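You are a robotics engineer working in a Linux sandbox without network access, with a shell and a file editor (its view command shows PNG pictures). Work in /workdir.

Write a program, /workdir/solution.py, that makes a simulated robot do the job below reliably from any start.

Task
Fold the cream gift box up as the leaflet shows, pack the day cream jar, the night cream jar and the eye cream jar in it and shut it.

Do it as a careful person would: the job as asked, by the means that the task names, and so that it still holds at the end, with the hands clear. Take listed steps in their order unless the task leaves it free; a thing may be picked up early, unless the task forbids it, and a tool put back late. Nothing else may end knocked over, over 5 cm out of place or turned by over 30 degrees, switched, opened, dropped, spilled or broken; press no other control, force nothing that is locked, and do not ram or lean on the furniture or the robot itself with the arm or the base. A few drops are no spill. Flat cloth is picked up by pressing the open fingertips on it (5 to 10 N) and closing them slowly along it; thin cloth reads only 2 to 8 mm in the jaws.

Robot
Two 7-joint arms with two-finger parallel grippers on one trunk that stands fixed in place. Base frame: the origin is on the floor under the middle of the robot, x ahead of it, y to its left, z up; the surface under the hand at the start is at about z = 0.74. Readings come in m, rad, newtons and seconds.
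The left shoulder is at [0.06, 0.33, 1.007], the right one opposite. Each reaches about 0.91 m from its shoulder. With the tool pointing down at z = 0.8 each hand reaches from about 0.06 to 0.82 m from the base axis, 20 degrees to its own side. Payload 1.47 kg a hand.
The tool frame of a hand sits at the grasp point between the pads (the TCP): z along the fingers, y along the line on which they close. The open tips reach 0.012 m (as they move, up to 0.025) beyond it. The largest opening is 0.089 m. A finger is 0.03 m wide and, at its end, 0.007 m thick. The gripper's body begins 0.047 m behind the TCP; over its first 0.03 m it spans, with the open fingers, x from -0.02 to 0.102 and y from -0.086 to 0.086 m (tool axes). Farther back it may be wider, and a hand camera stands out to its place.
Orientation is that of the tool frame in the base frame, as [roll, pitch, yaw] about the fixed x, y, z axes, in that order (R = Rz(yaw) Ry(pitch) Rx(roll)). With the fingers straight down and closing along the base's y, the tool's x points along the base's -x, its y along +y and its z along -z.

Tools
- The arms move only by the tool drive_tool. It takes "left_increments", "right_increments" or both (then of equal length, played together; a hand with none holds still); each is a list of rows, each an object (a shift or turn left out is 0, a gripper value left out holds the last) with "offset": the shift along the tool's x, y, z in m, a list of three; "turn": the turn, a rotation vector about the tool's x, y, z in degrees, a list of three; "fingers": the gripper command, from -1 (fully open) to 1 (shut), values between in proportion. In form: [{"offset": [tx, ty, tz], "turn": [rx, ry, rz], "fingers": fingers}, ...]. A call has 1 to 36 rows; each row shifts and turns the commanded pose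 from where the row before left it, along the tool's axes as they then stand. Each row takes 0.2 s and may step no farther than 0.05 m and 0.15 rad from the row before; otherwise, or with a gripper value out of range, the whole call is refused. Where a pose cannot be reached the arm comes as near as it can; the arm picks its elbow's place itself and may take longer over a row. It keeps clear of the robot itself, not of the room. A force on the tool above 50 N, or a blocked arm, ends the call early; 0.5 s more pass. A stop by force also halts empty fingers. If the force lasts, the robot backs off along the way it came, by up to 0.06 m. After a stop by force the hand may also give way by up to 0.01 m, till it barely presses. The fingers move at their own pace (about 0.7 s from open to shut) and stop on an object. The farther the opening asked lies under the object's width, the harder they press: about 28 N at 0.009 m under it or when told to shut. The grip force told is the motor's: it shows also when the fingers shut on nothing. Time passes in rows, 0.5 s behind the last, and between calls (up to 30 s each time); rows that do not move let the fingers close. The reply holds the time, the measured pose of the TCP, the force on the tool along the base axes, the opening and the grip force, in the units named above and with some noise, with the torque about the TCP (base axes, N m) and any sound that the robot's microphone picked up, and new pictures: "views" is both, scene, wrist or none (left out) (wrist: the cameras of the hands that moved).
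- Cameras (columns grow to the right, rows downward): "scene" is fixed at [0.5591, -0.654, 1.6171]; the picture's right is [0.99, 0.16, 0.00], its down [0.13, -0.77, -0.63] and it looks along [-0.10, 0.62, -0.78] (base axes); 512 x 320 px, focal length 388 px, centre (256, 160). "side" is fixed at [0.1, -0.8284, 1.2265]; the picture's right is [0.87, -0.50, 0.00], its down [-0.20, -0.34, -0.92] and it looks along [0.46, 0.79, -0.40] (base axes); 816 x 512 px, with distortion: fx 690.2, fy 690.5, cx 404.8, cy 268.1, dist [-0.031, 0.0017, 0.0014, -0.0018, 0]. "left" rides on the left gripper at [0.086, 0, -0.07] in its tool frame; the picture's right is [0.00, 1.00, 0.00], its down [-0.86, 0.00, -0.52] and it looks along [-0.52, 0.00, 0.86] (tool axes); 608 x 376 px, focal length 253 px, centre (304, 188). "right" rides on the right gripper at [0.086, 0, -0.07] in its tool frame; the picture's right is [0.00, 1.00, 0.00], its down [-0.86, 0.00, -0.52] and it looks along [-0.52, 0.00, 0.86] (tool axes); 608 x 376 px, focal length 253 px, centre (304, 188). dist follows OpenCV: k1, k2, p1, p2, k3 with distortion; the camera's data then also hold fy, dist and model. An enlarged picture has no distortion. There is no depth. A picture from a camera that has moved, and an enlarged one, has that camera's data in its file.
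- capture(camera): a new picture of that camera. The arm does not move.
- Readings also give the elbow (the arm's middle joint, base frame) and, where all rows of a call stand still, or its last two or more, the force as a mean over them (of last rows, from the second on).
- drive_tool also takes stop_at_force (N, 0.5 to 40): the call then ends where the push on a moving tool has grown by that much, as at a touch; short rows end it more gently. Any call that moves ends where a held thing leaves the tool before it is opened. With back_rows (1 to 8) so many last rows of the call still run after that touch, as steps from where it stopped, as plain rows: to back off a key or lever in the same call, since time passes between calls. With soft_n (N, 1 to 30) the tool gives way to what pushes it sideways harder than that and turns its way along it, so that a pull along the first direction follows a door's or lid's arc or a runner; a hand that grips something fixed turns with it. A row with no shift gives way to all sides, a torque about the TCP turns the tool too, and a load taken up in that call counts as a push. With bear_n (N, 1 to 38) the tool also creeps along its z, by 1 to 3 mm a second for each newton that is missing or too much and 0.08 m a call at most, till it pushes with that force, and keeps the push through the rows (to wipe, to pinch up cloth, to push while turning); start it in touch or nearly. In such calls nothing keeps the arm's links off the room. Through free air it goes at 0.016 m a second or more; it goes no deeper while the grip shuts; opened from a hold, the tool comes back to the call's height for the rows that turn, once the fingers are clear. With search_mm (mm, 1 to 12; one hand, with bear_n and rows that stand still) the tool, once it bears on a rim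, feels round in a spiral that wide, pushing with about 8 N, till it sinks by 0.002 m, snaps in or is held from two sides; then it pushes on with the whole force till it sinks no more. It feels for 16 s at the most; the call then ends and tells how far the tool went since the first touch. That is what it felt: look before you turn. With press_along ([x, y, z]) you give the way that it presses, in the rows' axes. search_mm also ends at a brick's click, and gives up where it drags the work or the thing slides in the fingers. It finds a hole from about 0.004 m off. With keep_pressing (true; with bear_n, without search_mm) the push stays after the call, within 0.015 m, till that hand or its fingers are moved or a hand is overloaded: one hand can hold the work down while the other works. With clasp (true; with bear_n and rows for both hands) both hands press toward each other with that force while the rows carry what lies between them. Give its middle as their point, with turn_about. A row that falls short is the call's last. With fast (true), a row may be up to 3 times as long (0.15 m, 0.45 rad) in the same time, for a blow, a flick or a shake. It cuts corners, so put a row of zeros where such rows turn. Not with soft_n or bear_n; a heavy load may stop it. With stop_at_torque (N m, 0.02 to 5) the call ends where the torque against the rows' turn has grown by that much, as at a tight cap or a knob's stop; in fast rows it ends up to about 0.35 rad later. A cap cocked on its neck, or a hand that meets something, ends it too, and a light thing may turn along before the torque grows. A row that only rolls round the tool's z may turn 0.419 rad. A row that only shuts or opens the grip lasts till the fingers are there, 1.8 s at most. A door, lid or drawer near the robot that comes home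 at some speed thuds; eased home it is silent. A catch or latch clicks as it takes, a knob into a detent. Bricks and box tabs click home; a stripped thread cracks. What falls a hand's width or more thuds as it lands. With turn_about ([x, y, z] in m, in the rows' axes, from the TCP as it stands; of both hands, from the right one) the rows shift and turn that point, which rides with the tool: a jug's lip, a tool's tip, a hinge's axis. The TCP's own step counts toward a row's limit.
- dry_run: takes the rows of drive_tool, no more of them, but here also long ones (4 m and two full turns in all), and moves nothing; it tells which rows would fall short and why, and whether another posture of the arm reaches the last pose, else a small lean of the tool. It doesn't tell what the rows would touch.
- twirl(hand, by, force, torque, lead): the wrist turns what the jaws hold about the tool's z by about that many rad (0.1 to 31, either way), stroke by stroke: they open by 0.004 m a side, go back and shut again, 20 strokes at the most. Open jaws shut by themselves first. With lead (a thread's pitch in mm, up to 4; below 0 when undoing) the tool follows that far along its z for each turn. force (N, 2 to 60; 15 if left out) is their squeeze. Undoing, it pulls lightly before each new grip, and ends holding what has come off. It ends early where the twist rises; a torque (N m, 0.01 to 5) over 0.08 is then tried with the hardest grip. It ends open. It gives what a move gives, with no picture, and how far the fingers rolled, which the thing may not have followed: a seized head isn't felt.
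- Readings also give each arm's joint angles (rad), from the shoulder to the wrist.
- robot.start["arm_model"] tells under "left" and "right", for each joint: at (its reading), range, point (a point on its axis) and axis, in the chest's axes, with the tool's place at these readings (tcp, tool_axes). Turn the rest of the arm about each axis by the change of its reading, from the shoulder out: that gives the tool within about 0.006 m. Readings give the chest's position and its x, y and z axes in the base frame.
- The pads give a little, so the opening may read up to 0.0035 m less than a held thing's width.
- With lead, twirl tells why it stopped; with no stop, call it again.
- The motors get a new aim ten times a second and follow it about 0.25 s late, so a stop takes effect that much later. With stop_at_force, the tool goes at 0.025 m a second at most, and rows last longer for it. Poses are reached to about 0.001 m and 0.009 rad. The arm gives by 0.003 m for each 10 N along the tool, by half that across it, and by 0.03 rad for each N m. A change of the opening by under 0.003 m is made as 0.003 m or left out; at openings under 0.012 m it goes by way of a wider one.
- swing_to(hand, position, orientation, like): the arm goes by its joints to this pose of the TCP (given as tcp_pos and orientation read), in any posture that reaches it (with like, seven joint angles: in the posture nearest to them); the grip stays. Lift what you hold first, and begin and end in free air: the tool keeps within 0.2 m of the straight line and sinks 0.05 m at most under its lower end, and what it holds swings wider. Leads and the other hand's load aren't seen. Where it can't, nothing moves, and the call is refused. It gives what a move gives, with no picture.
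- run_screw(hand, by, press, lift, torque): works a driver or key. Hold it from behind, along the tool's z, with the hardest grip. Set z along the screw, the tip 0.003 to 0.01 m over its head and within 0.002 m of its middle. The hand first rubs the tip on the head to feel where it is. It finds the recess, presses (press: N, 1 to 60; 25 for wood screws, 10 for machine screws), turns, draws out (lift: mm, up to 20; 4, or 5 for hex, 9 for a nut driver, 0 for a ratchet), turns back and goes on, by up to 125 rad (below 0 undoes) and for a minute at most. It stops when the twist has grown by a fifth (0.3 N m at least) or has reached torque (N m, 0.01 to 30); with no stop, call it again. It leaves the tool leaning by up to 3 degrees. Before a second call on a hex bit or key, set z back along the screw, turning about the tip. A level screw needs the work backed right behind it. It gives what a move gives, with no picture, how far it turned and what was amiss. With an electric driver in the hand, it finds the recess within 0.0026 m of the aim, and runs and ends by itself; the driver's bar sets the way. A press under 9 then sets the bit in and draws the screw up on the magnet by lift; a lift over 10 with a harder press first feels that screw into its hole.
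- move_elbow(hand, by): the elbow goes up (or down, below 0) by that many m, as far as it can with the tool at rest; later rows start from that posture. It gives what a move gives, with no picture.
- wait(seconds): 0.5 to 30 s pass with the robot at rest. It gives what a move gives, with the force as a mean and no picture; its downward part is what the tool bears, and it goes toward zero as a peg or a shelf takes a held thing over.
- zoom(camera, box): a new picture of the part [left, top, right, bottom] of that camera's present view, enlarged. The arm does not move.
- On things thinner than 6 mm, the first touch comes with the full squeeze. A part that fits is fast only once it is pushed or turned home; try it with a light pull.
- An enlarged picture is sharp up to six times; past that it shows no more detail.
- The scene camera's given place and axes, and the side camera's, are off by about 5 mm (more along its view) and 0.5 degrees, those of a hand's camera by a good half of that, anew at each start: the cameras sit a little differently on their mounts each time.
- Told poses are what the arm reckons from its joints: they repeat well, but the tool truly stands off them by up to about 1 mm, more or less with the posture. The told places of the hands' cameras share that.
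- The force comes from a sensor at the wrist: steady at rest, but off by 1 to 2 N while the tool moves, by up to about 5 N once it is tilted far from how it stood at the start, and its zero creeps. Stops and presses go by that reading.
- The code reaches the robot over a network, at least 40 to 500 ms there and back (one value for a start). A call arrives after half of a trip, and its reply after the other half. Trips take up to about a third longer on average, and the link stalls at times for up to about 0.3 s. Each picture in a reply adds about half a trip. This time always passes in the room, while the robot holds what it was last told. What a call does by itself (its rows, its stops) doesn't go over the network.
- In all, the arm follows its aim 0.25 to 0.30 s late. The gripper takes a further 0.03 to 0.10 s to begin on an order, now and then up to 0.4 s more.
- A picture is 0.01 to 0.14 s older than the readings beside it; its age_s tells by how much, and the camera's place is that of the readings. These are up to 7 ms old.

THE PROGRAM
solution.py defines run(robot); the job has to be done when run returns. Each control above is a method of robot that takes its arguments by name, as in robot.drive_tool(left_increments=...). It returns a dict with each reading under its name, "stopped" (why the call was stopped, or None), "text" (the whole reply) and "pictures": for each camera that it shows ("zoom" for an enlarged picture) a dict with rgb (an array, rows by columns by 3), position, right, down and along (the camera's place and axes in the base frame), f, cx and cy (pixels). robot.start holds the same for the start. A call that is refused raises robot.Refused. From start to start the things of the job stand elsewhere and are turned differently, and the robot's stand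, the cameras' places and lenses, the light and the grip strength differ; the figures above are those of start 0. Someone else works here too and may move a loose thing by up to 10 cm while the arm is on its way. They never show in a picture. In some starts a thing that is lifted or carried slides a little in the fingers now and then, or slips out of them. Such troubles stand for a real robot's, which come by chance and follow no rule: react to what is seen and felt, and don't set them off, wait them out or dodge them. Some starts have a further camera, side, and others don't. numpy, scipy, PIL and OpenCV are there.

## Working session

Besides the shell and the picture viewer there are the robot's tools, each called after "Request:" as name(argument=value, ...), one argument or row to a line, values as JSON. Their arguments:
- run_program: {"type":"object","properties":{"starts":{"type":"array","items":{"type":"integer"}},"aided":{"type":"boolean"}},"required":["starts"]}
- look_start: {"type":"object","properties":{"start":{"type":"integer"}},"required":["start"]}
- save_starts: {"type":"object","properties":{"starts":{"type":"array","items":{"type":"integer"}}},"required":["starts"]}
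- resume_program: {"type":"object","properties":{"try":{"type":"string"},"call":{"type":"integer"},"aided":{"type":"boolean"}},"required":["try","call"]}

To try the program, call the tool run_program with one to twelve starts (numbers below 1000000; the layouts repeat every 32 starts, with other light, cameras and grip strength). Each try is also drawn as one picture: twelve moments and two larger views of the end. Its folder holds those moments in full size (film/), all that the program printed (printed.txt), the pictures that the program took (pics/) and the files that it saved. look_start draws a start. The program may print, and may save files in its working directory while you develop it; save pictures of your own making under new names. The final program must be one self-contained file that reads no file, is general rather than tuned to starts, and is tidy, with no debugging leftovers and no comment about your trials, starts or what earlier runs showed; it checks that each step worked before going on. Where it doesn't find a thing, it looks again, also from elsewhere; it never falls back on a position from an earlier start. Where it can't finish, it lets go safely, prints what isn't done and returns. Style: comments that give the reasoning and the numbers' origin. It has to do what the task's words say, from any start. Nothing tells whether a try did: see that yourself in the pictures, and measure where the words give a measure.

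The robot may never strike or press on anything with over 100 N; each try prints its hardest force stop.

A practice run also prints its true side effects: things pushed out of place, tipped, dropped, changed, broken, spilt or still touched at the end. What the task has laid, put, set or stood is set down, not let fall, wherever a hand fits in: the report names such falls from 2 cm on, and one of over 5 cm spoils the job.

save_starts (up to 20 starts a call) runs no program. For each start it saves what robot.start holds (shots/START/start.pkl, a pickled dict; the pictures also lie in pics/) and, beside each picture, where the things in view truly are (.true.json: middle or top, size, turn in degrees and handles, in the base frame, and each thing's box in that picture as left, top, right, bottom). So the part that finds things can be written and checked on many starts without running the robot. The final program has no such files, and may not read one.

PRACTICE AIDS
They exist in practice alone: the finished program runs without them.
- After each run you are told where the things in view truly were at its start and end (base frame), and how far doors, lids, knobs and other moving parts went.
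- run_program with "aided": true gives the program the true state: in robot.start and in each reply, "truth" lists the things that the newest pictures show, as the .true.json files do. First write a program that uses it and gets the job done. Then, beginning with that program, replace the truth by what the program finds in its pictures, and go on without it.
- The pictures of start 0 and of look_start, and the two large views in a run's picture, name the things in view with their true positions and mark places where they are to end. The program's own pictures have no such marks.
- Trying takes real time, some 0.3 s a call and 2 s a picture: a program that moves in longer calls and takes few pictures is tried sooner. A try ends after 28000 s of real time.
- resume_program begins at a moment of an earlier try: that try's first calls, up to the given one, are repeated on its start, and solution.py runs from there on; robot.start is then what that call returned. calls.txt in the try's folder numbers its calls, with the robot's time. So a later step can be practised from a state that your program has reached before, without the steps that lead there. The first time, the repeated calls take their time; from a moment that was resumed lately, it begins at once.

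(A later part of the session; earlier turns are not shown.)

```bash
cd /workdir; ls -R runs/003_start0; head -c 3000 runs/003_start0/printed.txt; cat runs/003_start0/calls.txt
```

```text
runs/003_start0:
calls.txt
film
film.png
pics
printed.txt
solution.py

runs/003_start0/film:
00_0s.png
01_0s.png
02_0s.png
03_0s.png
04_0s.png
05_0s.png
06_1s.png
07_1s.png
08_1s.png
09_1s.png
10_1s.png
11_1s.png

runs/003_start0/pics:
000_left.json
000_left.png
000_right.json
000_right.png
000_scene.json
000_scene.png
000_side.json
000_side.png
001_zoom.json
001_zoom.png
002_zoom.json
002_zoom.png
003_zoom.json
003_zoom.png
004_zoom.json
004_zoom.png
005_zoom.json
005_zoom.png
006_zoom.json
006_zoom.png
1.57 times; it has an f, cx and cy of its own
{'position': array([ 0.341 , -0.1753,  1.117 ]), 'right': array([ 7.0e-04,  1.0e+00, -1.6e-03]), 'down': array([8.547e-01, 3.000e-04, 5.192e-01]), 'along': array([ 0.5192, -0.0017, -0.8547]), 'f': 396.9, 'cx': 145.8, 'cy': 247.5, 'age_s': 0.03} (376, 608, 3)
['Refused', '__class__', '__delattr__', '__dict__', '__dir__', '__doc__', '__eq__', '__firstlineno__', '__format__', '__ge__', '__getattr__', '__getattribute__', '__getstate__', '__gt__', '__hash__', '__init__', '__init_subclass__', '__le__', '__lt__', '__module__', '__ne__', '__new__', '__reduce__', '__reduce_ex__', '__repr__', '__setattr__', '__sizeof__', '__static_attributes__', '__str__', '__subclasshook__', '__weakref__', '_answer', '_n', 'start']
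[{'name': 'cream gift box', 'centre': [0.588, 0.023, 0.741], 'size': [0.183, 0.113, 0.003], 'yaw': 119.0, 'tilt': 0, 'foot_top_z': [0.74, 0.743]}, {'name': 'day cream jar', 'centre': [0.44, 0.186, 0.752], 'size': [0.042, 0.042, 0.024], 'yaw': 67.0, 'tilt': 0, 'foot_top_z': [0.74, 0.764]}, {'name': 'cream gift box inside', 'top': [0.587, 0.022, 0.743], 'size': [0.156, 0.076], 'yaw': 119.0}, {'name': 'night cream jar', 'centre': [0.637, -0.213, 0.752], 'size': [0.042, 0.042, 0.024], 'yaw': 129.0, 'tilt': 0, 'foot_top_z': [0.74, 0.764]}, {'name': 'eye cream jar', 'centre': [0.363, -0.269, 0.752], 'size': [0.042, 0.042, 0.024], 'yaw': 146.0, 'tilt': 0, 'foot_top_z': [0.74, 0.764]}, {'name': 'cream gift box left lid wing', 'centre': [0.504, -0.141, 0.741], 'handles': [[0.501, -0.156, 0.741]], 'moves': 'turns', 'axis': [-0.87, -0.49, 0.0], 'pivot': [0.498, -0.126, 0.741], 'now': 0.0, 'shut_open': [90.0, 0.0]}, {'name': 'cream gift box lid flap', 'centre': [0.396, -0.084, 0.741], 'handles': [[0.388, -0.088, 0.741]], 'moves': 'turns', 'axis': [-0.49, 0.87, 0.0], 'pivot': [0.411, -0.075, 0.741], 'now': 0.0, 'shut_open': [90.0, 0.0]}, {'name': 'cream gift box lid', 'centre': [0.456, -0.05, 0.741], 'moves': 'turns', 'axis': [-0.49, 0.87, 0.0], 'pivot': [0.501, -0.025, 0.741], 'now': -0.0, 'shut_open': [90.0, 0.0]}, {'name': 'cream gift box right back ear', 'centre': [0.466, 0.084, 0.741], 'handles': [[0.452, 0.072, 0.741]], 'moves': 'turns', 'axis': [-0.49, 0.87, 0.0], 'pivot': [0.486, 0.097, 0.741], 'now': 0.0, 'shut_open': [90.0, 0.0]}, {'name': 'cream gift box left back ear', 'centre': [0.575, -0.113, 0.741], 'handles': [[0.555, -0.114, 0.741]], 'moves': 'turns', 'axis': [-0.49, 0.87, 0.0], 'pivot': [0.597, -0.102, 0.741], 'now': 0.0, 'shut_open': [90.0, 0.0]}, {'name': 'cream gift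 box right side', 'centre': [0.533, 0.122, 0.741], 'moves': 'turns', 'axis': [0.87, 0.49, 0.0], 'pivot': [0.544, 0.103, 0.741], 'now': 0.0, 'shut_open': [90.0, 0.0]}, {'name': 'cream gift box right lid wing', 'centre': [0.404, 0.038, 0.741], 'handles': [[0.39, 0.043, 0.741]], 'moves': 'turns', 'axis': [0.87, 0.49, 0.0], 'pivot': [0.414, 0.026, 0.741], 'now': 0.0, 'shut_open': [90.0, 0.0]}, {'name': 'cream gift box back wall', 'cen1 0.1 s zoom
2 0.3 s zoom
3 0.5 s zoom
4 0.6 s zoom
5 0.8 s zoom
6 0.9 s zoom
```

View /workdir/runs/003_start0/pics/001_zoom.png

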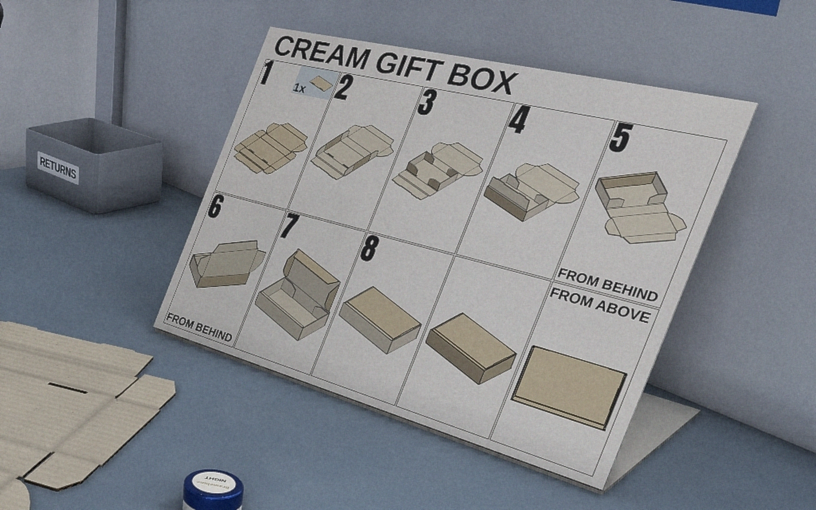

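View /workdir/runs/003_start0/pics/002_zoom.png

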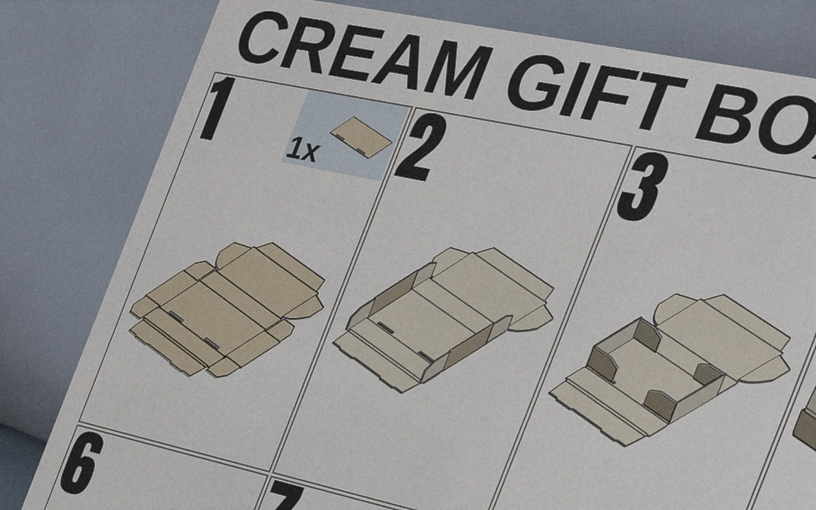

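View /workdir/runs/003_start0/pics/003_zoom.png

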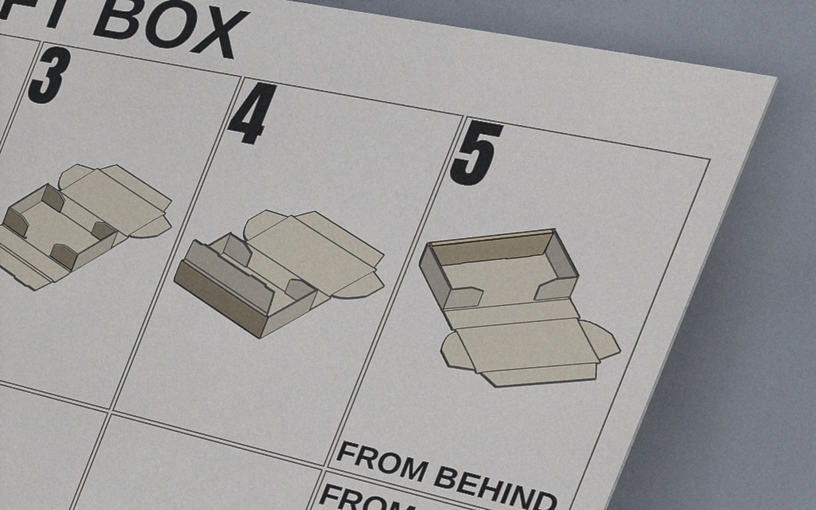

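View /workdir/runs/003_start0/pics/004_zoom.png

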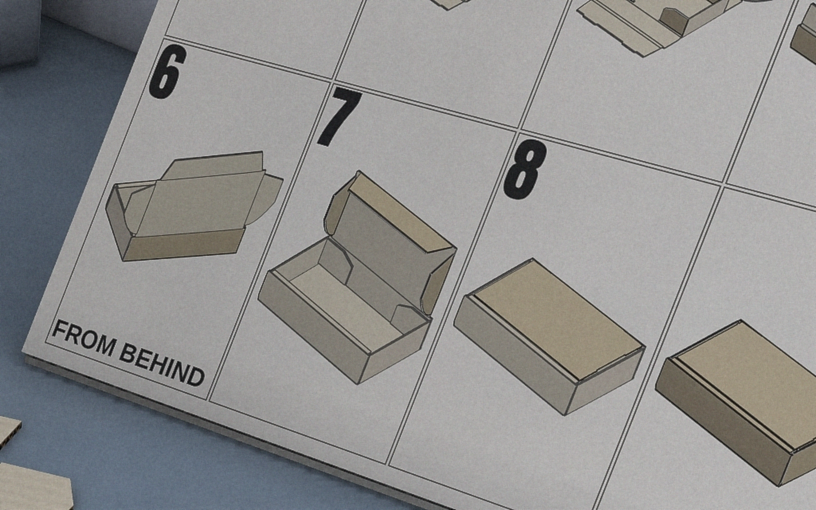

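View /workdir/runs/003_start0/pics/005_zoom.png

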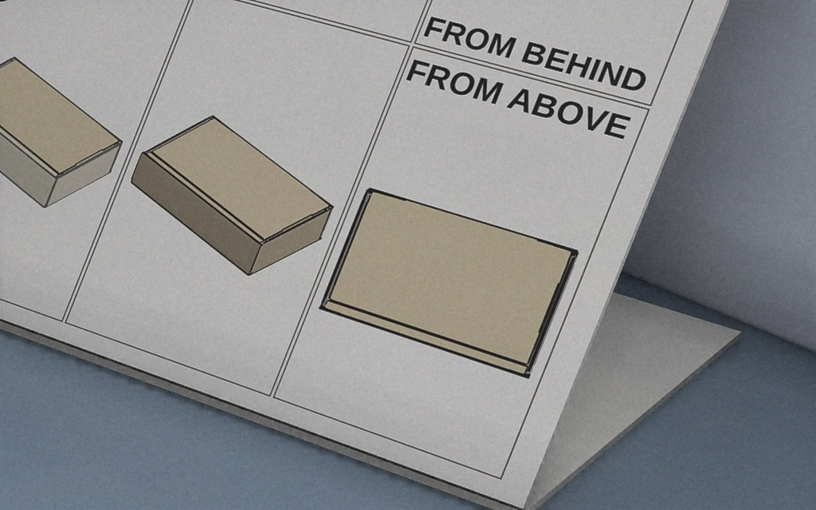

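```bash
cd /workdir; python3 -c "
import json,glob,pickle,collections
import numpy as np
np.set_printoptions(precision=1,suppress=True)
D=collections.defaultdict(lambda: collections.defaultdict(list))
for s in range(32):
    T={}
    for f in glob.glob(f'shots/{s}/pics/*.true.json'):
        for t in json.load(open(f))['things']: T[t['name']]=t
    b=T['cream gift box']
    c=np.array(b['centre']); 
    a=np.radians(b['yaw'])
    # refine yaw from pivots
    R=np.array([[np.cos(a),-np.sin(a),0],[np.sin(a),np.cos(a),0],[0,0,1]])
    for n,t in T.items():
        if 'pivot' in t:
            D[n]['pivot'].append(R.T@(np.array(t['pivot'])-c)*1000)
            D[n]['centre'].append(R.T@(np.array(t['centre'])-c)*1000)
            D[n]['axis'].append(R.T@np.array(t['axis']))
            D[n]['so'].append(t['shut_open'])
            if 'handles' in t: D[n]['h'].append(R.T@(np.array(t['handles'][0])-c)*1000)
        if 'top' in t:
            D[n]['top'].append(R.T@(np.array(t['top'])-c)*1000)
for n in sorted(D):
    print(n,{k:(np.mean(v,0),len(v)) for k,v in D[n].items()})
"
python3 -c "
import pickle,numpy as np
for i in range(0,32,3):
    s=pickle.load(open(f'/workdir/shots/{i}/start.pkl','rb'))
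    print(i,s['chest position'],s['chest axes'][0],s['left_tcp_pos'],s['right_tcp_pos'],s['left_orientation'],s['arm_model']['left']['point'][0],s['pictures']['left']['f'],s['pictures']['left']['rgb'].shape, s['pictures']['scene']['position'])
"
```

```text
cream gift box back wall {'pivot': (array([ 0. , 56.6,  0. ]), 32), 'centre': (array([ 0. , 78.2,  0. ]), 32), 'axis': (array([ 1., -0.,  0.]), 32), 'so': (array([90.,  0.]), 32)}
cream gift box front wall {'pivot': (array([ -0. , -56.6,   0. ]), 31), 'centre': (array([ -0.1, -78.3,   0. ]), 31), 'axis': (array([-1.,  0.,  0.]), 31), 'so': (array([90.,  0.]), 31)}
cream gift box inner wall {'pivot': (array([  -0.1, -106.5,    0. ]), 22), 'centre': (array([  -0.1, -127.7,    0. ]), 22), 'axis': (array([-1.,  0.,  0.]), 22), 'so': (array([90.,  0.]), 22), 'h': (array([  -0.2, -140.7,    0. ]), 22)}
cream gift box inside {'top': (array([0. , 1.6, 2. ]), 32)}
cream gift box left back ear {'pivot': (array([-113.7,   53.2,    0. ]), 30), 'centre': (array([-112.8,   77.6,    0. ]), 30), 'axis': (array([ 1., -0.,  0.]), 30), 'so': (array([90.,  0.]), 30), 'h': (array([-104.1,   95.8,    0. ]), 30)}
cream gift box left front ear {'pivot': (array([-113.9,  -53. ,    0. ]), 21), 'centre': (array([-113.1,  -80.1,    0. ]), 21), 'axis': (array([-1.,  0.,  0.]), 21), 'so': (array([90.,  0.]), 21), 'h': (array([-104.2, -101.1,    0. ]), 21)}
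cream gift box left lid wing {'pivot': (array([-86.9, 151.4,   0. ]), 22), 'centre': (array([-102.5,  153.8,    0. ]), 22), 'axis': (array([0., 1., 0.]), 22), 'so': (array([90.,  0.]), 22), 'h': (array([-113.8,  163.7,    0. ]), 22)}
cream gift box left side {'pivot': (array([-91.6,   0.1,   0. ]), 29), 'centre': (array([-113.2,    0.1,    0. ]), 29), 'axis': (array([0., 1., 0.]), 29), 'so': (array([90.,  0.]), 29)}
cream gift box lid {'pivot': (array([ 0.2, 99.6,  0. ]), 20), 'centre': (array([  0.2, 151.2,   0. ]), 20), 'axis': (array([ 1., -0.,  0.]), 20), 'so': (array([90.,  0.]), 20)}
cream gift box lid flap {'pivot': (array([  0.3, 202.7,   0. ]), 18), 'centre': (array([  0.1, 219.8,   0. ]), 18), 'axis': (array([ 1., -0.,  0.]), 18), 'so': (array([90.,  0.]), 18), 'h': (array([  0.1, 229.6,   0. ]), 18)}
cream gift box right back ear {'pivot': (array([113.7,  53.1,   0. ]), 25), 'centre': (array([113. ,  77.4,   0. ]), 25), 'axis': (array([ 1., -0.,  0.]), 25), 'so': (array([90.,  0.]), 25), 'h': (array([108.7,  95.5,   0. ]), 25)}
cream gift box right front ear {'pivot': (array([113.5, -53.4,   0. ]), 27), 'centre': (array([112.9, -80.5,   0. ]), 27), 'axis': (array([-1.,  0.,  0.]), 27), 'so': (array([90.,  0.]), 27), 'h': (array([ 108.6, -101.4,    0. ]), 27)}
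cream gift box right lid wing {'pivot': (array([ 86.9, 151.3,   0. ]), 22), 'centre': (array([102.4, 153.7,   0. ]), 22), 'axis': (array([ 0., -1.,  0.]), 22), 'so': (array([90.,  0.]), 22), 'h': (array([114. , 163.5,   0. ]), 22)}
cream gift box right side {'pivot': (array([91.5, -0.2,  0. ]), 27), 'centre': (array([113.1,  -0.2,   0. ]), 27), 'axis': (array([-0., -1.,  0.]), 27), 'so': (array([90.,  0.]), 27)}
cream gift box wall top {'pivot': (array([  0. , -99.6,   0. ]), 24), 'centre': (array([  -0.1, -103.3,    0. ]), 24), 'axis': (array([-1.,  0.,  0.]), 24), 'so': (array([90.,  0.]), 24)}
0 [0.0002, -0.0001, 1.0071] [1.0, -0.0002, 0.0] [0.4227, 0.1884, 1.0632] [0.4274, -0.1766, 1.0472] [-3.142, 0.0, 3.142] [0.06, 0.33, 0.0] 253.3 (376, 608, 3) [ 0.5591 -0.654   1.6171]
3 [0.0001, -0.0, 1.0069] [1.0, -0.0002, 0.0] [0.4573, 0.0719, 0.9827] [0.3884, -0.2518, 1.0672] [-3.141, 0.0, -3.142] [0.06, 0.33, 0.0] 253.3 (376, 608, 3) [0.3239 0.5745 1.3995]
6 [-0.0001, 0.0001, 1.007] [1.0, -0.0002, 0.0] [0.4027, 0.2278, 1.041] [0.4351, -0.1573, 1.0072] [3.14, -0.002, -3.141] [0.06, 0.33, 0.0] 253.3 (376, 608, 3) [0.5207 0.6415 1.6044]
9 [-0.0, -0.0001, 1.007] [1.0, -0.0002, 0.0] [0.483, 0.1618, 0.974] [0.5091, -0.1777, 0.9785] [3.14, 0.0, -3.141] [0.06, 0.33, 0.0] 253.3 (376, 608, 3) [ 0.5461 -1.021   1.5974]
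12 [-0.0001, 0.0, 1.007] [1.0, -0.0002, 0.0] [0.4294, 0.1712, 1.0001] [0.4422, -0.2883, 1.0101] [3.14, -0.003, -3.141] [0.06, 0.33, 0.0] 253.3 (376, 608, 3) [0.4143 0.5749 1.4544]
15 [0.0002, -0.0, 1.0069] [1.0, -0.0002, 0.0] [0.381, 0.0908, 1.0662] [0.5583, -0.2748, 0.986] [-3.142, 0.002, 3.14] [0.06, 0.33, 0.0] 253.3 (376, 608, 3) [-0.0022 -0.4091  1.443 ]
18 [-0.0001, 0.0001, 1.0069] [1.0, -0.0002, 0.0] [0.3897, 0.0407, 1.0825] [0.4019, -0.2298, 1.0761] [-3.141, 0.001, 3.14] [0.06, 0.33, 0.0] 253.3 (376, 608, 3) [ 0.3761 -0.7521  1.3618]
21 [-0.0, -0.0001, 1.0069] [1.0, -0.0002, 0.0] [0.455, 0.1838, 0.9887] [0.4253, -0.1809, 1.0279] [-3.141, -0.002, 3.142] [0.06, 0.33, 0.0] 253.3 (376, 608, 3) [ 1.2752 -0.0312  1.4579]
24 [-0.0002, 0.0001, 1.007] [1.0, -0.0002, 0.0] [0.4545, 0.2173, 1.0137] [0.4069, -0.2208, 1.0825] [3.14, 0.0, 3.14] [0.06, 0.33, 0.0] 253.3 (376, 608, 3) [ 0.5499 -0.734   1.3562]
27 [-0.0002, 0.0001, 1.0072] [1.0, -0.0002, 0.0] [0.4344, 0.1595, 1.01] [0.4467, -0.6719, 0.9812] [3.142, 0.004, 3.142] [0.06, 0.33, 0.0] 253.3 (376, 608, 3) [0.5139 0.4999 1.6774]
30 [0.0001, 0.0001, 1.007] [1.0, 0.0, 0.0] [0.5412, 0.3179, 1.0238] [0.4503, -0.1053, 1.0241] [-3.142, 0.0, -3.142] [0.06, 0.33, 0.0] 253.3 (376, 608, 3) [ 0.0162 -0.832   1.5608]
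```

```bash
mkdir -p /workdir/dev; cd /workdir/dev; cat > lib0.py <<'E'
import numpy as np, math, pickle
from scipy.spatial.transform import Rotation as Rot
np.set_printoptions(precision=4,suppress=True,linewidth=200)
def rpy(o): return Rot.from_euler('xyz',o).as_matrix()
def rv(v): return Rot.from_rotvec(v).as_matrix()
def logr(R): return Rot.from_matrix(R).as_rotvec()
def Rz(a): return rv([0,0,a])
DOWN=np.diag([-1.,1.,-1.])
def unit(v):
    v=np.array(v,float); return v/np.linalg.norm(v)
def frame(z,x=None,y=None):
    z=unit(z)
    if x is not None:
        x=np.array(x,float); x=unit(x-z*(x@z)); y=np.cross(z,x)
    else:
        y=np.array(y,float); y=unit(y-z*(y@z)); x=np.cross(y,z)
    return np.column_stack([x,y,z])
class Bot:
    def __init__(s,robot):
        s.r=robot; s.last=robot.start; s.truth={}
        s.cmd={}; s.note(robot.start); s.sync()
    def note(s,rep):
        if 'left_tcp_pos' in rep: s.last=rep
        for t in rep.get('truth',[]) or []: s.truth[t['name'].replace('cream gift box ','')]=t
        return rep
    def pose(s,h): return np.array(s.last[h+'_tcp_pos'],float), rpy(s.last[h+'_orientation'])
    def sync(s,hs=('left','right')):
        for h in hs: s.cmd[h]=s.pose(h)
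    def path(s,h,wps,step=0.04,turn=0.14):
        p,R=s.cmd[h]; out=[]
        for w in wps:
            p1=np.array(w[0],float) if w[0] is not None else p; R1=w[1] if w[1] is not None else R
            g=w[2] if len(w)>2 else None
            d=logr(R.T@R1)
            n=max(1,math.ceil(np.linalg.norm(p1-p)/step-1e-6),math.ceil(np.linalg.norm(d)/turn-1e-6))
            for i in range(1,n+1): out.append((p+(p1-p)*i/n,R@rv(d*i/n),g))
            p,R=p1,R1
        return out
    def rows(s,h,pts):
        p,R=s.cmd[h]; rows=[]
        for p1,R1,g in pts:
            row={'offset':(R.T@(p1-p)).tolist(),'turn':np.degrees(logr(R.T@R1)).tolist()}
            if g is not None: row['fingers']=float(g)
            rows.append(row); p,R=p1,R1
        s.cmd[h]=(p,R)
        return rows
    def go(s,left=None,right=None,step=0.04,turn=0.14,views=None,**kw):
        P={h:s.path(h,w,step,turn) for h,w in(('left',left),('right',right)) if w}
        n=max(len(v) for v in P.values())
        for h in P: P[h]+=[(P[h][-1][0],P[h][-1][1],None)]*(n-len(P[h]))
        for i in range(0,n,36):
            a={h+'_increments':s.rows(h,P[h][i:i+36]) for h in P}
            if views and i+36>=n: a['views']=views
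            rep=s.note(s.r.drive_tool(**a,**kw))
            if rep['stopped']:
                print('STOP',rep['stopped']); s.sync(P); break
        return rep
    def show(s,h,tag=''):
        L=s.last; p,R=s.pose(h)
        print(tag,h,'p',p,'err',(p-s.cmd[h][0])*1000,'rot',np.degrees(logr(R@s.cmd[h][1].T)).round(2),'F',L[h+'_force'],'T',L[h+'_wrist_torque'],'w',L[h+'_width'])
    def box(s):
        t=s.truth['cream gift box']; return np.array(t['centre']),np.radians(t['yaw'])
    def angles(s):
        return {k:v['now'] for k,v in s.truth.items() if 'now' in v}
E
cat > e1.py <<'E'
def run(robot):
    b=Bot(robot)
    c,a=b.box()
    # camera straight down
    R=rv([0,np.arcsin(0.519),0])@DOWN
    print(R@np.array([-.519,0,.855]))
    cam=np.array([0.086,0,-0.07])
    B=Rz(a)
    mid=c+B@np.array([0,0.045,0])
    b.go(left=[([0.4,0.45,1.05],DOWN)])
    R=Rz(a-np.pi)@R
    p=mid+[0,0,0.30]-R@cam
    r=b.go(right=[(p,R)],views='both'); b.show('right'); print(r['text'])
    for box in ([104,20,304,144],[304,20,504,144],[104,130,304,254],[304,130,504,254],[104,240,304,364],[304,240,504,364]):
        b.note(robot.zoom(camera='right',box=box))
    # fingers seen by the left camera
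    Rl=frame([0,-1,0],x=[0,0,1]); 
    b.go(right=[([0.5,-0.05,0.95],DOWN)])
    r=b.go(left=[([0.5,0.2,0.93],rv([0.52,0,0])@Rl)],views='both'); b.show('left')
    b.note(robot.zoom(camera='left',box=[204,100,404,276]))
    r=b.go(right=[(None,Rz(np.pi/2)@DOWN)],views='both')
    b.note(robot.zoom(camera='left',box=[204,100,404,276]))
    r=b.go(right=[(None,None,1)],views='both')
    b.note(robot.zoom(camera='left',box=[204,100,404,276]))
    print(r['text'])
E
cat lib0.py e1.py > ../solution.py
```

```text
(no output)
```

Request:
run_program(
  starts=[0],
  aided=true,
)

```text
start 0: the program ran to its end; ended at 18 s after 15 calls; force stops 0; side effects: none; picture: runs/004_start0/film.png
truly, at the start (base frame, m): cream gift box middle [0.588, 0.023, 0.741], turned 119.0 degrees; day cream jar middle [0.44, 0.186, 0.752], turned 67.0 degrees; cream gift box inside top [0.587, 0.022, 0.743], turned 119.0 degrees; night cream jar middle [0.637, -0.213, 0.752], turned 129.0 degrees; eye cream jar middle [0.363, -0.269, 0.752], turned 146.0 degrees; cream gift box left lid wing middle [0.504, -0.141, 0.741], turned to 0.0 degrees (shut 90.0, open 0.0); cream gift box lid flap middle [0.396, -0.084, 0.741], turned to 0.0 degrees (shut 90.0, open 0.0); cream gift box lid middle [0.456, -0.05, 0.741], turned to -0.0 degrees (shut 90.0, open 0.0); cream gift box right back ear middle [0.466, 0.084, 0.741], turned to 0.0 degrees (shut 90.0, open 0.0); cream gift box left back ear middle [0.575, -0.113, 0.741], turned to 0.0 degrees (shut 90.0, open 0.0); cream gift box right side middle [0.533, 0.122, 0.741], turned to 0.0 degrees (shut 90.0, open 0.0); cream gift box right lid wing middle [0.404, 0.038, 0.741], turned to 0.0 degrees (shut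 90.0, open 0.0); cream gift box back wall middle [0.52, -0.015, 0.741], turned to -0.0 degrees (shut 90.0, open 0.0); cream gift box right front ear middle [0.603, 0.161, 0.741], turned to -0.0 degrees (shut 90.0, open 0.0); cream gift box left side middle [0.643, -0.076, 0.741], turned to 0.0 degrees (shut 90.0, open 0.0); cream gift box front wall middle [0.657, 0.061, 0.741], turned to -0.0 degrees (shut 90.0, open 0.0)
truly, at the end (base frame, m): cream gift box middle [0.588, 0.023, 0.741], turned 119.0 degrees; day cream jar middle [0.44, 0.186, 0.752], turned 67.0 degrees; cream gift box inside top [0.587, 0.022, 0.743], turned 119.0 degrees; night cream jar middle [0.637, -0.213, 0.752], turned 129.0 degrees; eye cream jar middle [0.363, -0.269, 0.752], turned 146.0 degrees; cream gift box right side middle [0.533, 0.122, 0.741], turned to 0.0 degrees (shut 90.0, open 0.0); cream gift box back wall middle [0.52, -0.015, 0.741], turned to -0.0 degrees (shut 90.0, open 0.0); cream gift box lid middle [0.456, -0.05, 0.741], turned to -0.0 degrees (shut 90.0, open 0.0); cream gift box right front ear middle [0.603, 0.161, 0.741], turned to -0.0 degrees (shut 90.0, open 0.0); cream gift box right back ear middle [0.466, 0.084, 0.741], turned to 0.0 degrees (shut 90.0, open 0.0); cream gift box left lid wing middle [0.504, -0.141, 0.741], turned to 0.0 degrees (shut 90.0, open 0.0); cream gift box left back ear middle [0.575, -0.113, 0.741], turned to 0.0 degrees (shut 90.0, open 0.0); cream gift box lid flap middle [0.396, -0.084, 0.741], turned to 0.0 degrees (shut 90.0, open 0.0); cream gift box right lid wing middle [0.404, 0.038, 0.741], turned to 0.0 degrees (shut 90.0, open 0.0); cream gift box left side middle [0.643, -0.076, 0.741], turned to 0.0 degrees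 (shut 90.0, open 0.0); cream gift box front wall middle [0.657, 0.061, 0.741], turned to -0.0 degrees (shut 90.0, open 0.0)
truly, parts that move: cream gift box left lid wing turns from 90 (shut) to 0 (open) degrees: 0 at the start, 0 to 0 on the way, 0 at the end; cream gift box lid flap turns from 90 (shut) to 0 (open) degrees: 0 at the start, 0 to 0 on the way, 0 at the end; cream gift box lid turns from 90 (shut) to 0 (open) degrees: -0 at the start, -0 to -0 on the way, -0 at the end; cream gift box right back ear turns from 90 (shut) to 0 (open) degrees: 0 at the start, 0 to 0 on the way, 0 at the end; cream gift box left back ear turns from 90 (shut) to 0 (open) degrees: 0 at the start, 0 to 0 on the way, 0 at the end; cream gift box right side turns from 90 (shut) to 0 (open) degrees: 0 at the start, 0 to 0 on the way, 0 at the end; cream gift box right lid wing turns from 90 (shut) to 0 (open) degrees: 0 at the start, 0 to 0 on the way, 0 at the end; cream gift box back wall turns from 90 (shut) to 0 (open) degrees: -0 at the start, -0 to -0 on the way, -0 at the end
[-0.0001  0.     -1.0002]
 right p [ 0.567  -0.031   0.9365] err [ 0.3324  0.3353 -0.0318] rot [-0.1  -0.14  0.07] F [0.1, 0.1, -0.3] T [0.0, 0.03, 0.01] w 0.0888
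time_s: 4.6
left_tcp_pos: [0.4004, 0.4501, 1.0494]
left_orientation: [-3.14, 0.0, -3.142]
left_force: [-0.1, -0.3, 0.0]
left_wrist_torque: [0.04, 0.0, 0.01]
left_width: 0.0888
left_grasp_force: 0.0
left_joint angles: [0.71, -0.635, -0.789, 2.173, -0.436, 1.459, -3.061]
left_elbow: [-0.0249, 0.452, 1.2652]
right_tcp_pos: [0.567, -0.031, 0.9365]
right_orientation: [3.14, -0.543, 2.079]
right_force: [0.1, 0.1, -0.3]
right_wrist_torque: [0.0, 0.03, 0.01]
right_width: 0.0888
right_grasp_force: 0.1
right_joint angles: [1.005, 0.695, -0.96, 1.491, 1.045, 1.557, -2.178]
right_elbow: [0.2089, -0.1751, 1.2131]
right joints allow a turn about the tool's z of: [5.236, -0.873]
chest position: [0.0002, -0.0001, 1.0071]
chest axes: [[1.0, 0.0001, 0.0001], [-0.0001, 1.0, 0.0], [-0.0001, 0.0, 1.0]]
 left p [0.5004 0.2003 0.9297] err [ 0.4  0.3 -0.3] rot [-0.18  0.24  0.25] F [0.2, -0.1, 0.2] T [0.01, -0.03, 0.02] w 0.0888
time_s: 17.3
left_tcp_pos: [0.5004, 0.2002, 0.9295]
left_orientation: [3.135, -1.052, -1.56]
left_force: [-0.2, 0.0, 0.1]
left_mean force: [-0.09, 0.04, 0.03]
left_wrist_torque: [-0.01, -0.05, 0.07]
left_width: 0.0888
left_grasp_force: 0.1
left_joint angles: [0.906, 0.335, -1.147, 2.201, 1.281, 1.552, -2.423]
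left_elbow: [0.17, 0.2678, 1.277]
right_tcp_pos: [0.5006, -0.0502, 0.9499]
right_orientation: [3.142, -0.003, -1.859]
right_force: [-0.1, -0.2, 0.1]
right_mean force: [-0.01, -0.18, 0.12]
right_wrist_torque: [0.03, -0.01, 0.0]
right_width: 0.0
right_grasp_force: 23.1
right_joint angles: [-0.396, 1.578, 2.068, 1.742, -1.487, 2.065, -3.06]
right_elbow: [0.3479, -0.4011, 1.03]
right joints allow a turn about the tool's z of: [6.109, 0.0]
chest position: [0.0002, -0.0001, 1.0071]
chest axes: [[1.0, 0.0, 0.0], [0.0, 1.0, 0.0], [0.0, 0.0, 1.0]]
```

```bash
cd /workdir; ls runs/004_start0/pics/*.png | xargs -n1 basename | tr '\n' ' '; cat > dev/mont.py <<'E'
import sys
from PIL import Image, ImageDraw
# usage: mont.py cols width files...
cols=int(sys.argv[1]); w=int(sys.argv[2]); fs=sys.argv[3:]
ims=[Image.open(f).convert('RGB') for f in fs]
ims=[i.resize((w,int(i.height*w/i.width)),Image.LANCZOS) for i in ims]
h=max(i.height for i in ims)
W=Image.new('RGB',(cols*w,h*((len(ims)+cols-1)//cols)))
for k,i in enumerate(ims):
    ImageDraw.Draw(i).text((3,3),fs[k].split('/')[-1],fill=(255,255,0))
    W.paste(i,((k%cols)*w,(k//cols)*h))
W.save('/tmp/m.png')
E
cd runs/004_start0/pics; python3 /workdir/dev/mont.py 2 608 00[3-8]_zoom.png
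```

```text
000_left.png 000_right.png 000_scene.png 000_side.png 002_right.png 002_scene.png 003_zoom.png 004_zoom.png 005_zoom.png 006_zoom.png 007_zoom.png 008_zoom.png 010_left.png 010_scene.png 011_zoom.png 012_right.png 012_scene.png 013_zoom.png 014_right.png 014_scene.png 015_zoom.png 
```

View /tmp/m.png

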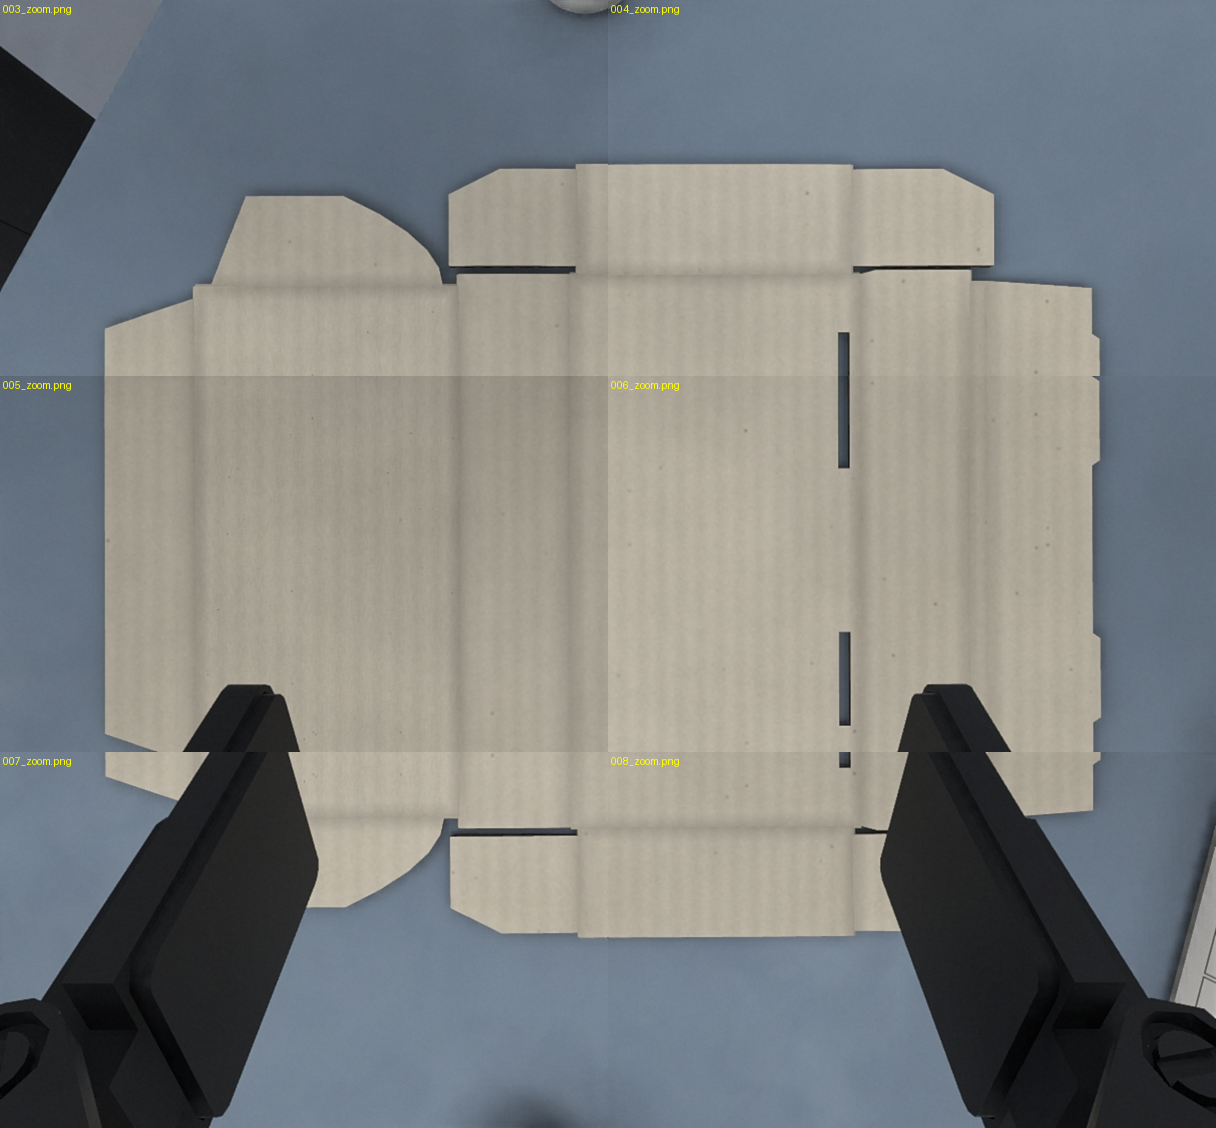

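```bash
cd /workdir/runs/004_start0/pics; cat > /tmp/meas.py <<'E'
import json,numpy as np
np.set_printoptions(precision=1,suppress=True)
def un(n,u,v,z=0.743):
    c=json.load(open(f'{n:03d}_zoom.json'))
    d=np.array(c['along'])+np.array(c['right'])*(u-c['cx'])/c['f']+np.array(c['down'])*(v-c['cy'])/c['f']
    p=np.array(c['position']); p=p+d*(z-p[2])/d[2]
    a=np.radians(119.4); q=p[:2]-[0.588,0.023]
    return np.array([q@[np.cos(a),np.sin(a)],q@[-np.sin(a),np.cos(a)]])*1000
P=[(105,328),(193,299),(193,285),(212,284),(246,196),(343,196),(380,214),(410,236),(430,256),(439,270),(442,284),(457,284),(457,274),(449,265),(449,194),(499,169),(576,169),(576,164),(576,265),(853,165),(853,169),(944,169),(994,194),(994,265),(853,265),(872,270),(971,270),(971,280),(1091,288),(1092,334),(1099,339),(1099,460),(1092,465),(1092,633),(1100,638),(1100,718),(838,333),(849,333),(838,467),(849,467),(839,632),(850,632),(839,725),(105,734),(105,776),(345,907),(443,819),(451,837),(451,908),(501,933),(578,937),(855,936),(1093,809)]
for u,v in P:
    n=3+(u//608)+2*(v//376)
    print((u,v),un(n,u%608,v%376),end='; ')
E
python3 /tmp/meas.py; python3 /workdir/dev/mont.py 2 608 010_left.png 011_zoom.png 013_zoom.png 015_zoom.png
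```

```text
(105, 328) [ 73.2 236.9]; (193, 299) [ 84.2 202.8]; (193, 285) [ 89.6 202.8]; (212, 284) [ 90.  195.5]; (246, 196) [123.9 182.1]; (343, 196) [123.7 144.7]; (380, 214) [116.7 130.4]; (410, 236) [108.1 118.9]; (430, 256) [100.3 111.2]; (439, 270) [ 94.9 107.8]; (442, 284) [ 89.4 106.7]; (457, 284) [ 89.4 100.9]; (457, 274) [ 93.3 100.9]; (449, 265) [ 96.8 103.9]; (449, 194) [124.2 103.7]; (499, 169) [133.8  84.3]; (576, 169) [133.6  54.5]; (576, 164) [135.6  54.5]; (576, 265) [96.5 54.8]; (853, 165) [134.9 -52.3]; (853, 169) [133.4 -52.3]; (944, 169) [133.2 -87.7]; (994, 194) [ 123.4 -107. ]; (994, 265) [  95.8 -106.9]; (853, 265) [ 96.1 -52. ]; (872, 270) [ 94.1 -59.4]; (971, 270) [ 93.9 -97.9]; (971, 280) [ 90.  -97.9]; (1091, 288) [  86.7 -144.6]; (1092, 334) [  68.8 -144.8]; (1099, 339) [  66.8 -147.5]; (1099, 460) [  36.3 -147.5]; (1092, 465) [  34.4 -144.7]; (1092, 633) [ -30.9 -144.3]; (1100, 638) [ -32.9 -147.4]; (1100, 718) [ -64.  -147.2]; (838, 333) [ 69.8 -46. ]; (849, 333) [ 69.8 -50.3]; (838, 467) [ 34.2 -45.9]; (849, 467) [ 34.2 -50.2]; (839, 632) [-29.8 -45.8]; (850, 632) [-29.8 -50.1]; (839, 725) [-65.9 -45.6]; (105, 734) [-67.1 237.9]; (105, 776) [-67.  237.9]; (345, 907) [-118.5  145.7]; (443, 819) [-84.7 107.5]; (451, 837) [-91.7 104.5]; (451, 908) [-119.3  104.7]; (501, 933) [-129.1   85.4]; (578, 937) [-130.9   55.6]; (855, 936) [-131.5  -51.4]; (1093, 809) [ -83.  -144.4]; 
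```

View /tmp/m.png

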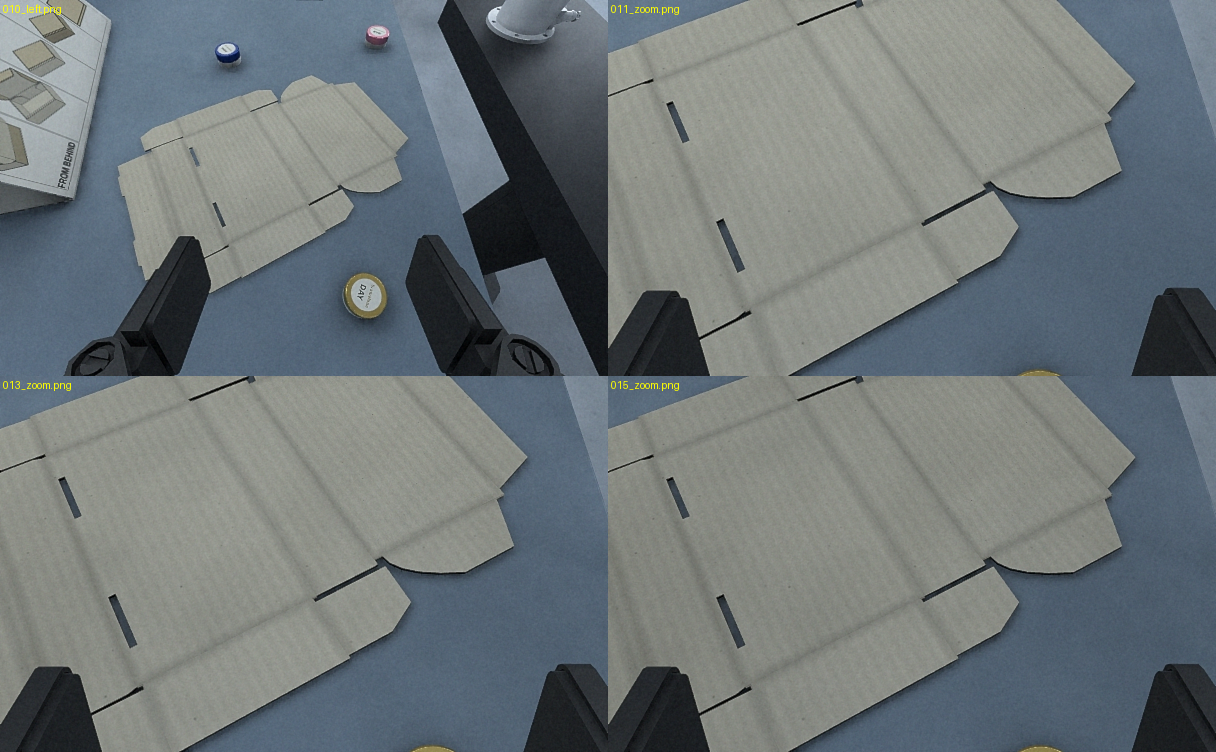

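```bash
cd /workdir/dev; cat > e2.py <<'E'
def run(robot):
    b=Bot(robot)
    c=robot.start['pictures']['side']
    p=c['position']+c['along']*0.72+c['down']*0.0
    b.go(left=[([0.4,0.45,1.05],DOWN)])
    def shot():
        b.note(robot.zoom(camera='side',box=[205,30,605,290]))
        b.note(robot.zoom(camera='side',box=[335,200,475,300]))
        print(b.last['right_tcp_pos'],b.last['right_orientation'],b.last['right_width'])
    R=frame(c['down'],x=-c['right'])
    b.go(right=[(p,R),(p,R),(p,R)]); shot()
    R=frame(c['down'],x=c['along'])
    R=frame(c['down'],x=-c['along'])
    b.go(right=[(p,R),(p,R),(p,R)]); shot()
    b.go(right=[(p,R,0)]); shot()
    b.go(right=[(p,R,1)]); shot()
    R=frame(c['down'],x=-c['right'])
    b.go(right=[(p,R),(p,R),(p,R)]); shot()
E
cat lib0.py e2.py > ../solution.py
```

```text
(no output)
```

Request:
run_program(
  starts=[0],
)

```text
start 0: the program ran to its end; ended at 15 s after 16 calls; force stops 0; side effects: none; picture: runs/005_start0/film.png
truly, at the start (base frame, m): cream gift box middle [0.588, 0.023, 0.741], turned 119.0 degrees; day cream jar middle [0.44, 0.186, 0.752], turned 67.0 degrees; cream gift box inside top [0.587, 0.022, 0.743], turned 119.0 degrees; night cream jar middle [0.637, -0.213, 0.752], turned 129.0 degrees; eye cream jar middle [0.363, -0.269, 0.752], turned 146.0 degrees; cream gift box left lid wing middle [0.504, -0.141, 0.741], turned to 0.0 degrees (shut 90.0, open 0.0); cream gift box lid flap middle [0.396, -0.084, 0.741], turned to 0.0 degrees (shut 90.0, open 0.0); cream gift box lid middle [0.456, -0.05, 0.741], turned to -0.0 degrees (shut 90.0, open 0.0); cream gift box right back ear middle [0.466, 0.084, 0.741], turned to 0.0 degrees (shut 90.0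, open 0.0); cream gift box left back ear middle [0.575, -0.113, 0.741], turned to 0.0 degrees (shut 90.0, open 0.0); cream gift box right side middle [0.533, 0.122, 0.741], turned to 0.0 degrees (shut 90.0, open 0.0); cream gift box right lid wing middle [0.404, 0.038, 0.741], turned to 0.0 degrees (shut 90.0, open 0.0); cream gift box back wall middle [0.52, -0.015, 0.741], turned to -0.0 degrees (shut 90.0, open 0.0); cream gift box right front ear middle [0.603, 0.161, 0.741], turned to -0.0 degrees (shut 90.0, open 0.0); cream gift box left side middle [0.643, -0.076, 0.741], turned to 0.0 degrees (shut 90.0, open 0.0); cream gift box front wall middle [0.657, 0.061, 0.741], turned to -0.0 degrees (shut 90.0, open 0.0)
truly, at the end (base frame, m): cream gift box middle [0.588, 0.023, 0.741], turned 119.0 degrees; day cream jar middle [0.44, 0.186, 0.752], turned 67.0 degrees; cream gift box inside top [0.587, 0.022, 0.743], turned 119.0 degrees; night cream jar middle [0.637, -0.213, 0.752], turned 129.0 degrees; eye cream jar middle [0.363, -0.269, 0.752], turned 146.0 degrees; cream gift box left lid wing middle [0.504, -0.141, 0.741], turned to 0.0 degrees (shut 90.0, open 0.0); cream gift box lid flap middle [0.396, -0.084, 0.741], turned to 0.0 degrees (shut 90.0, open 0.0); cream gift box left back ear middle [0.575, -0.113, 0.741], turned to 0.0 degrees (shut 90.0, open 0.0); cream gift box lid middle [0.456, -0.05, 0.741], turned to -0.0 degrees (shut 90.0, open 0.0); cream gift box back wall middle [0.52, -0.015, 0.741], turned to -0.0 degrees (shut 90.0, open 0.0); cream gift box left side middle [0.643, -0.076, 0.741], turned to 0.0 degrees (shut 90.0, open 0.0); cream gift box right lid wing middle [0.404, 0.038, 0.741], turned to 0.0 degrees (shut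 90.0, open 0.0); cream gift box right back ear middle [0.466, 0.084, 0.741], turned to 0.0 degrees (shut 90.0, open 0.0); cream gift box left front ear middle [0.713, -0.036, 0.741], turned to -0.0 degrees (shut 90.0, open 0.0); cream gift box front wall middle [0.657, 0.061, 0.741], turned to -0.0 degrees (shut 90.0, open 0.0); cream gift box right side middle [0.533, 0.122, 0.741], turned to 0.0 degrees (shut 90.0, open 0.0)
truly, parts that move: cream gift box left lid wing turns from 90 (shut) to 0 (open) degrees: 0 at the start, 0 to 0 on the way, 0 at the end; cream gift box lid flap turns from 90 (shut) to 0 (open) degrees: 0 at the start, 0 to 0 on the way, 0 at the end; cream gift box lid turns from 90 (shut) to 0 (open) degrees: -0 at the start, -0 to -0 on the way, -0 at the end; cream gift box right back ear turns from 90 (shut) to 0 (open) degrees: 0 at the start, 0 to 0 on the way, 0 at the end; cream gift box left back ear turns from 90 (shut) to 0 (open) degrees: 0 at the start, 0 to 0 on the way, 0 at the end; cream gift box right side turns from 90 (shut) to 0 (open) degrees: 0 at the start, 0 to 0 on the way, 0 at the end; cream gift box right lid wing turns from 90 (shut) to 0 (open) degrees: 0 at the start, 0 to 0 on the way, 0 at the end; cream gift box back wall turns from 90 (shut) to 0 (open) degrees: -0 at the start, -0 to -0 on the way, -0 at the end
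[0.4318, -0.2568, 0.9415] [-2.735, 0.003, 2.615] 0.0888
[0.4314, -0.256, 0.9411] [3.138, -0.407, -2.095] 0.0888
[0.4315, -0.2561, 0.9414] [3.138, -0.407, -2.096] 0.044
[0.4315, -0.2561, 0.9414] [3.138, -0.407, -2.096] 0.0
[0.4312, -0.2564, 0.9414] [-2.735, -0.004, 2.618] 0.0
```

```bash
cd /workdir; cd $(ls -d runs/* | tail -1)/pics; ls *zoom.png; python3 /workdir/dev/mont.py 2 816 $(ls *zoom.png | sed -n '1p;3p;7p;4p;8p;10p')
```

```text
003_zoom.png
004_zoom.png
007_zoom.png
008_zoom.png
010_zoom.png
011_zoom.png
013_zoom.png
014_zoom.png
017_zoom.png
018_zoom.png
```

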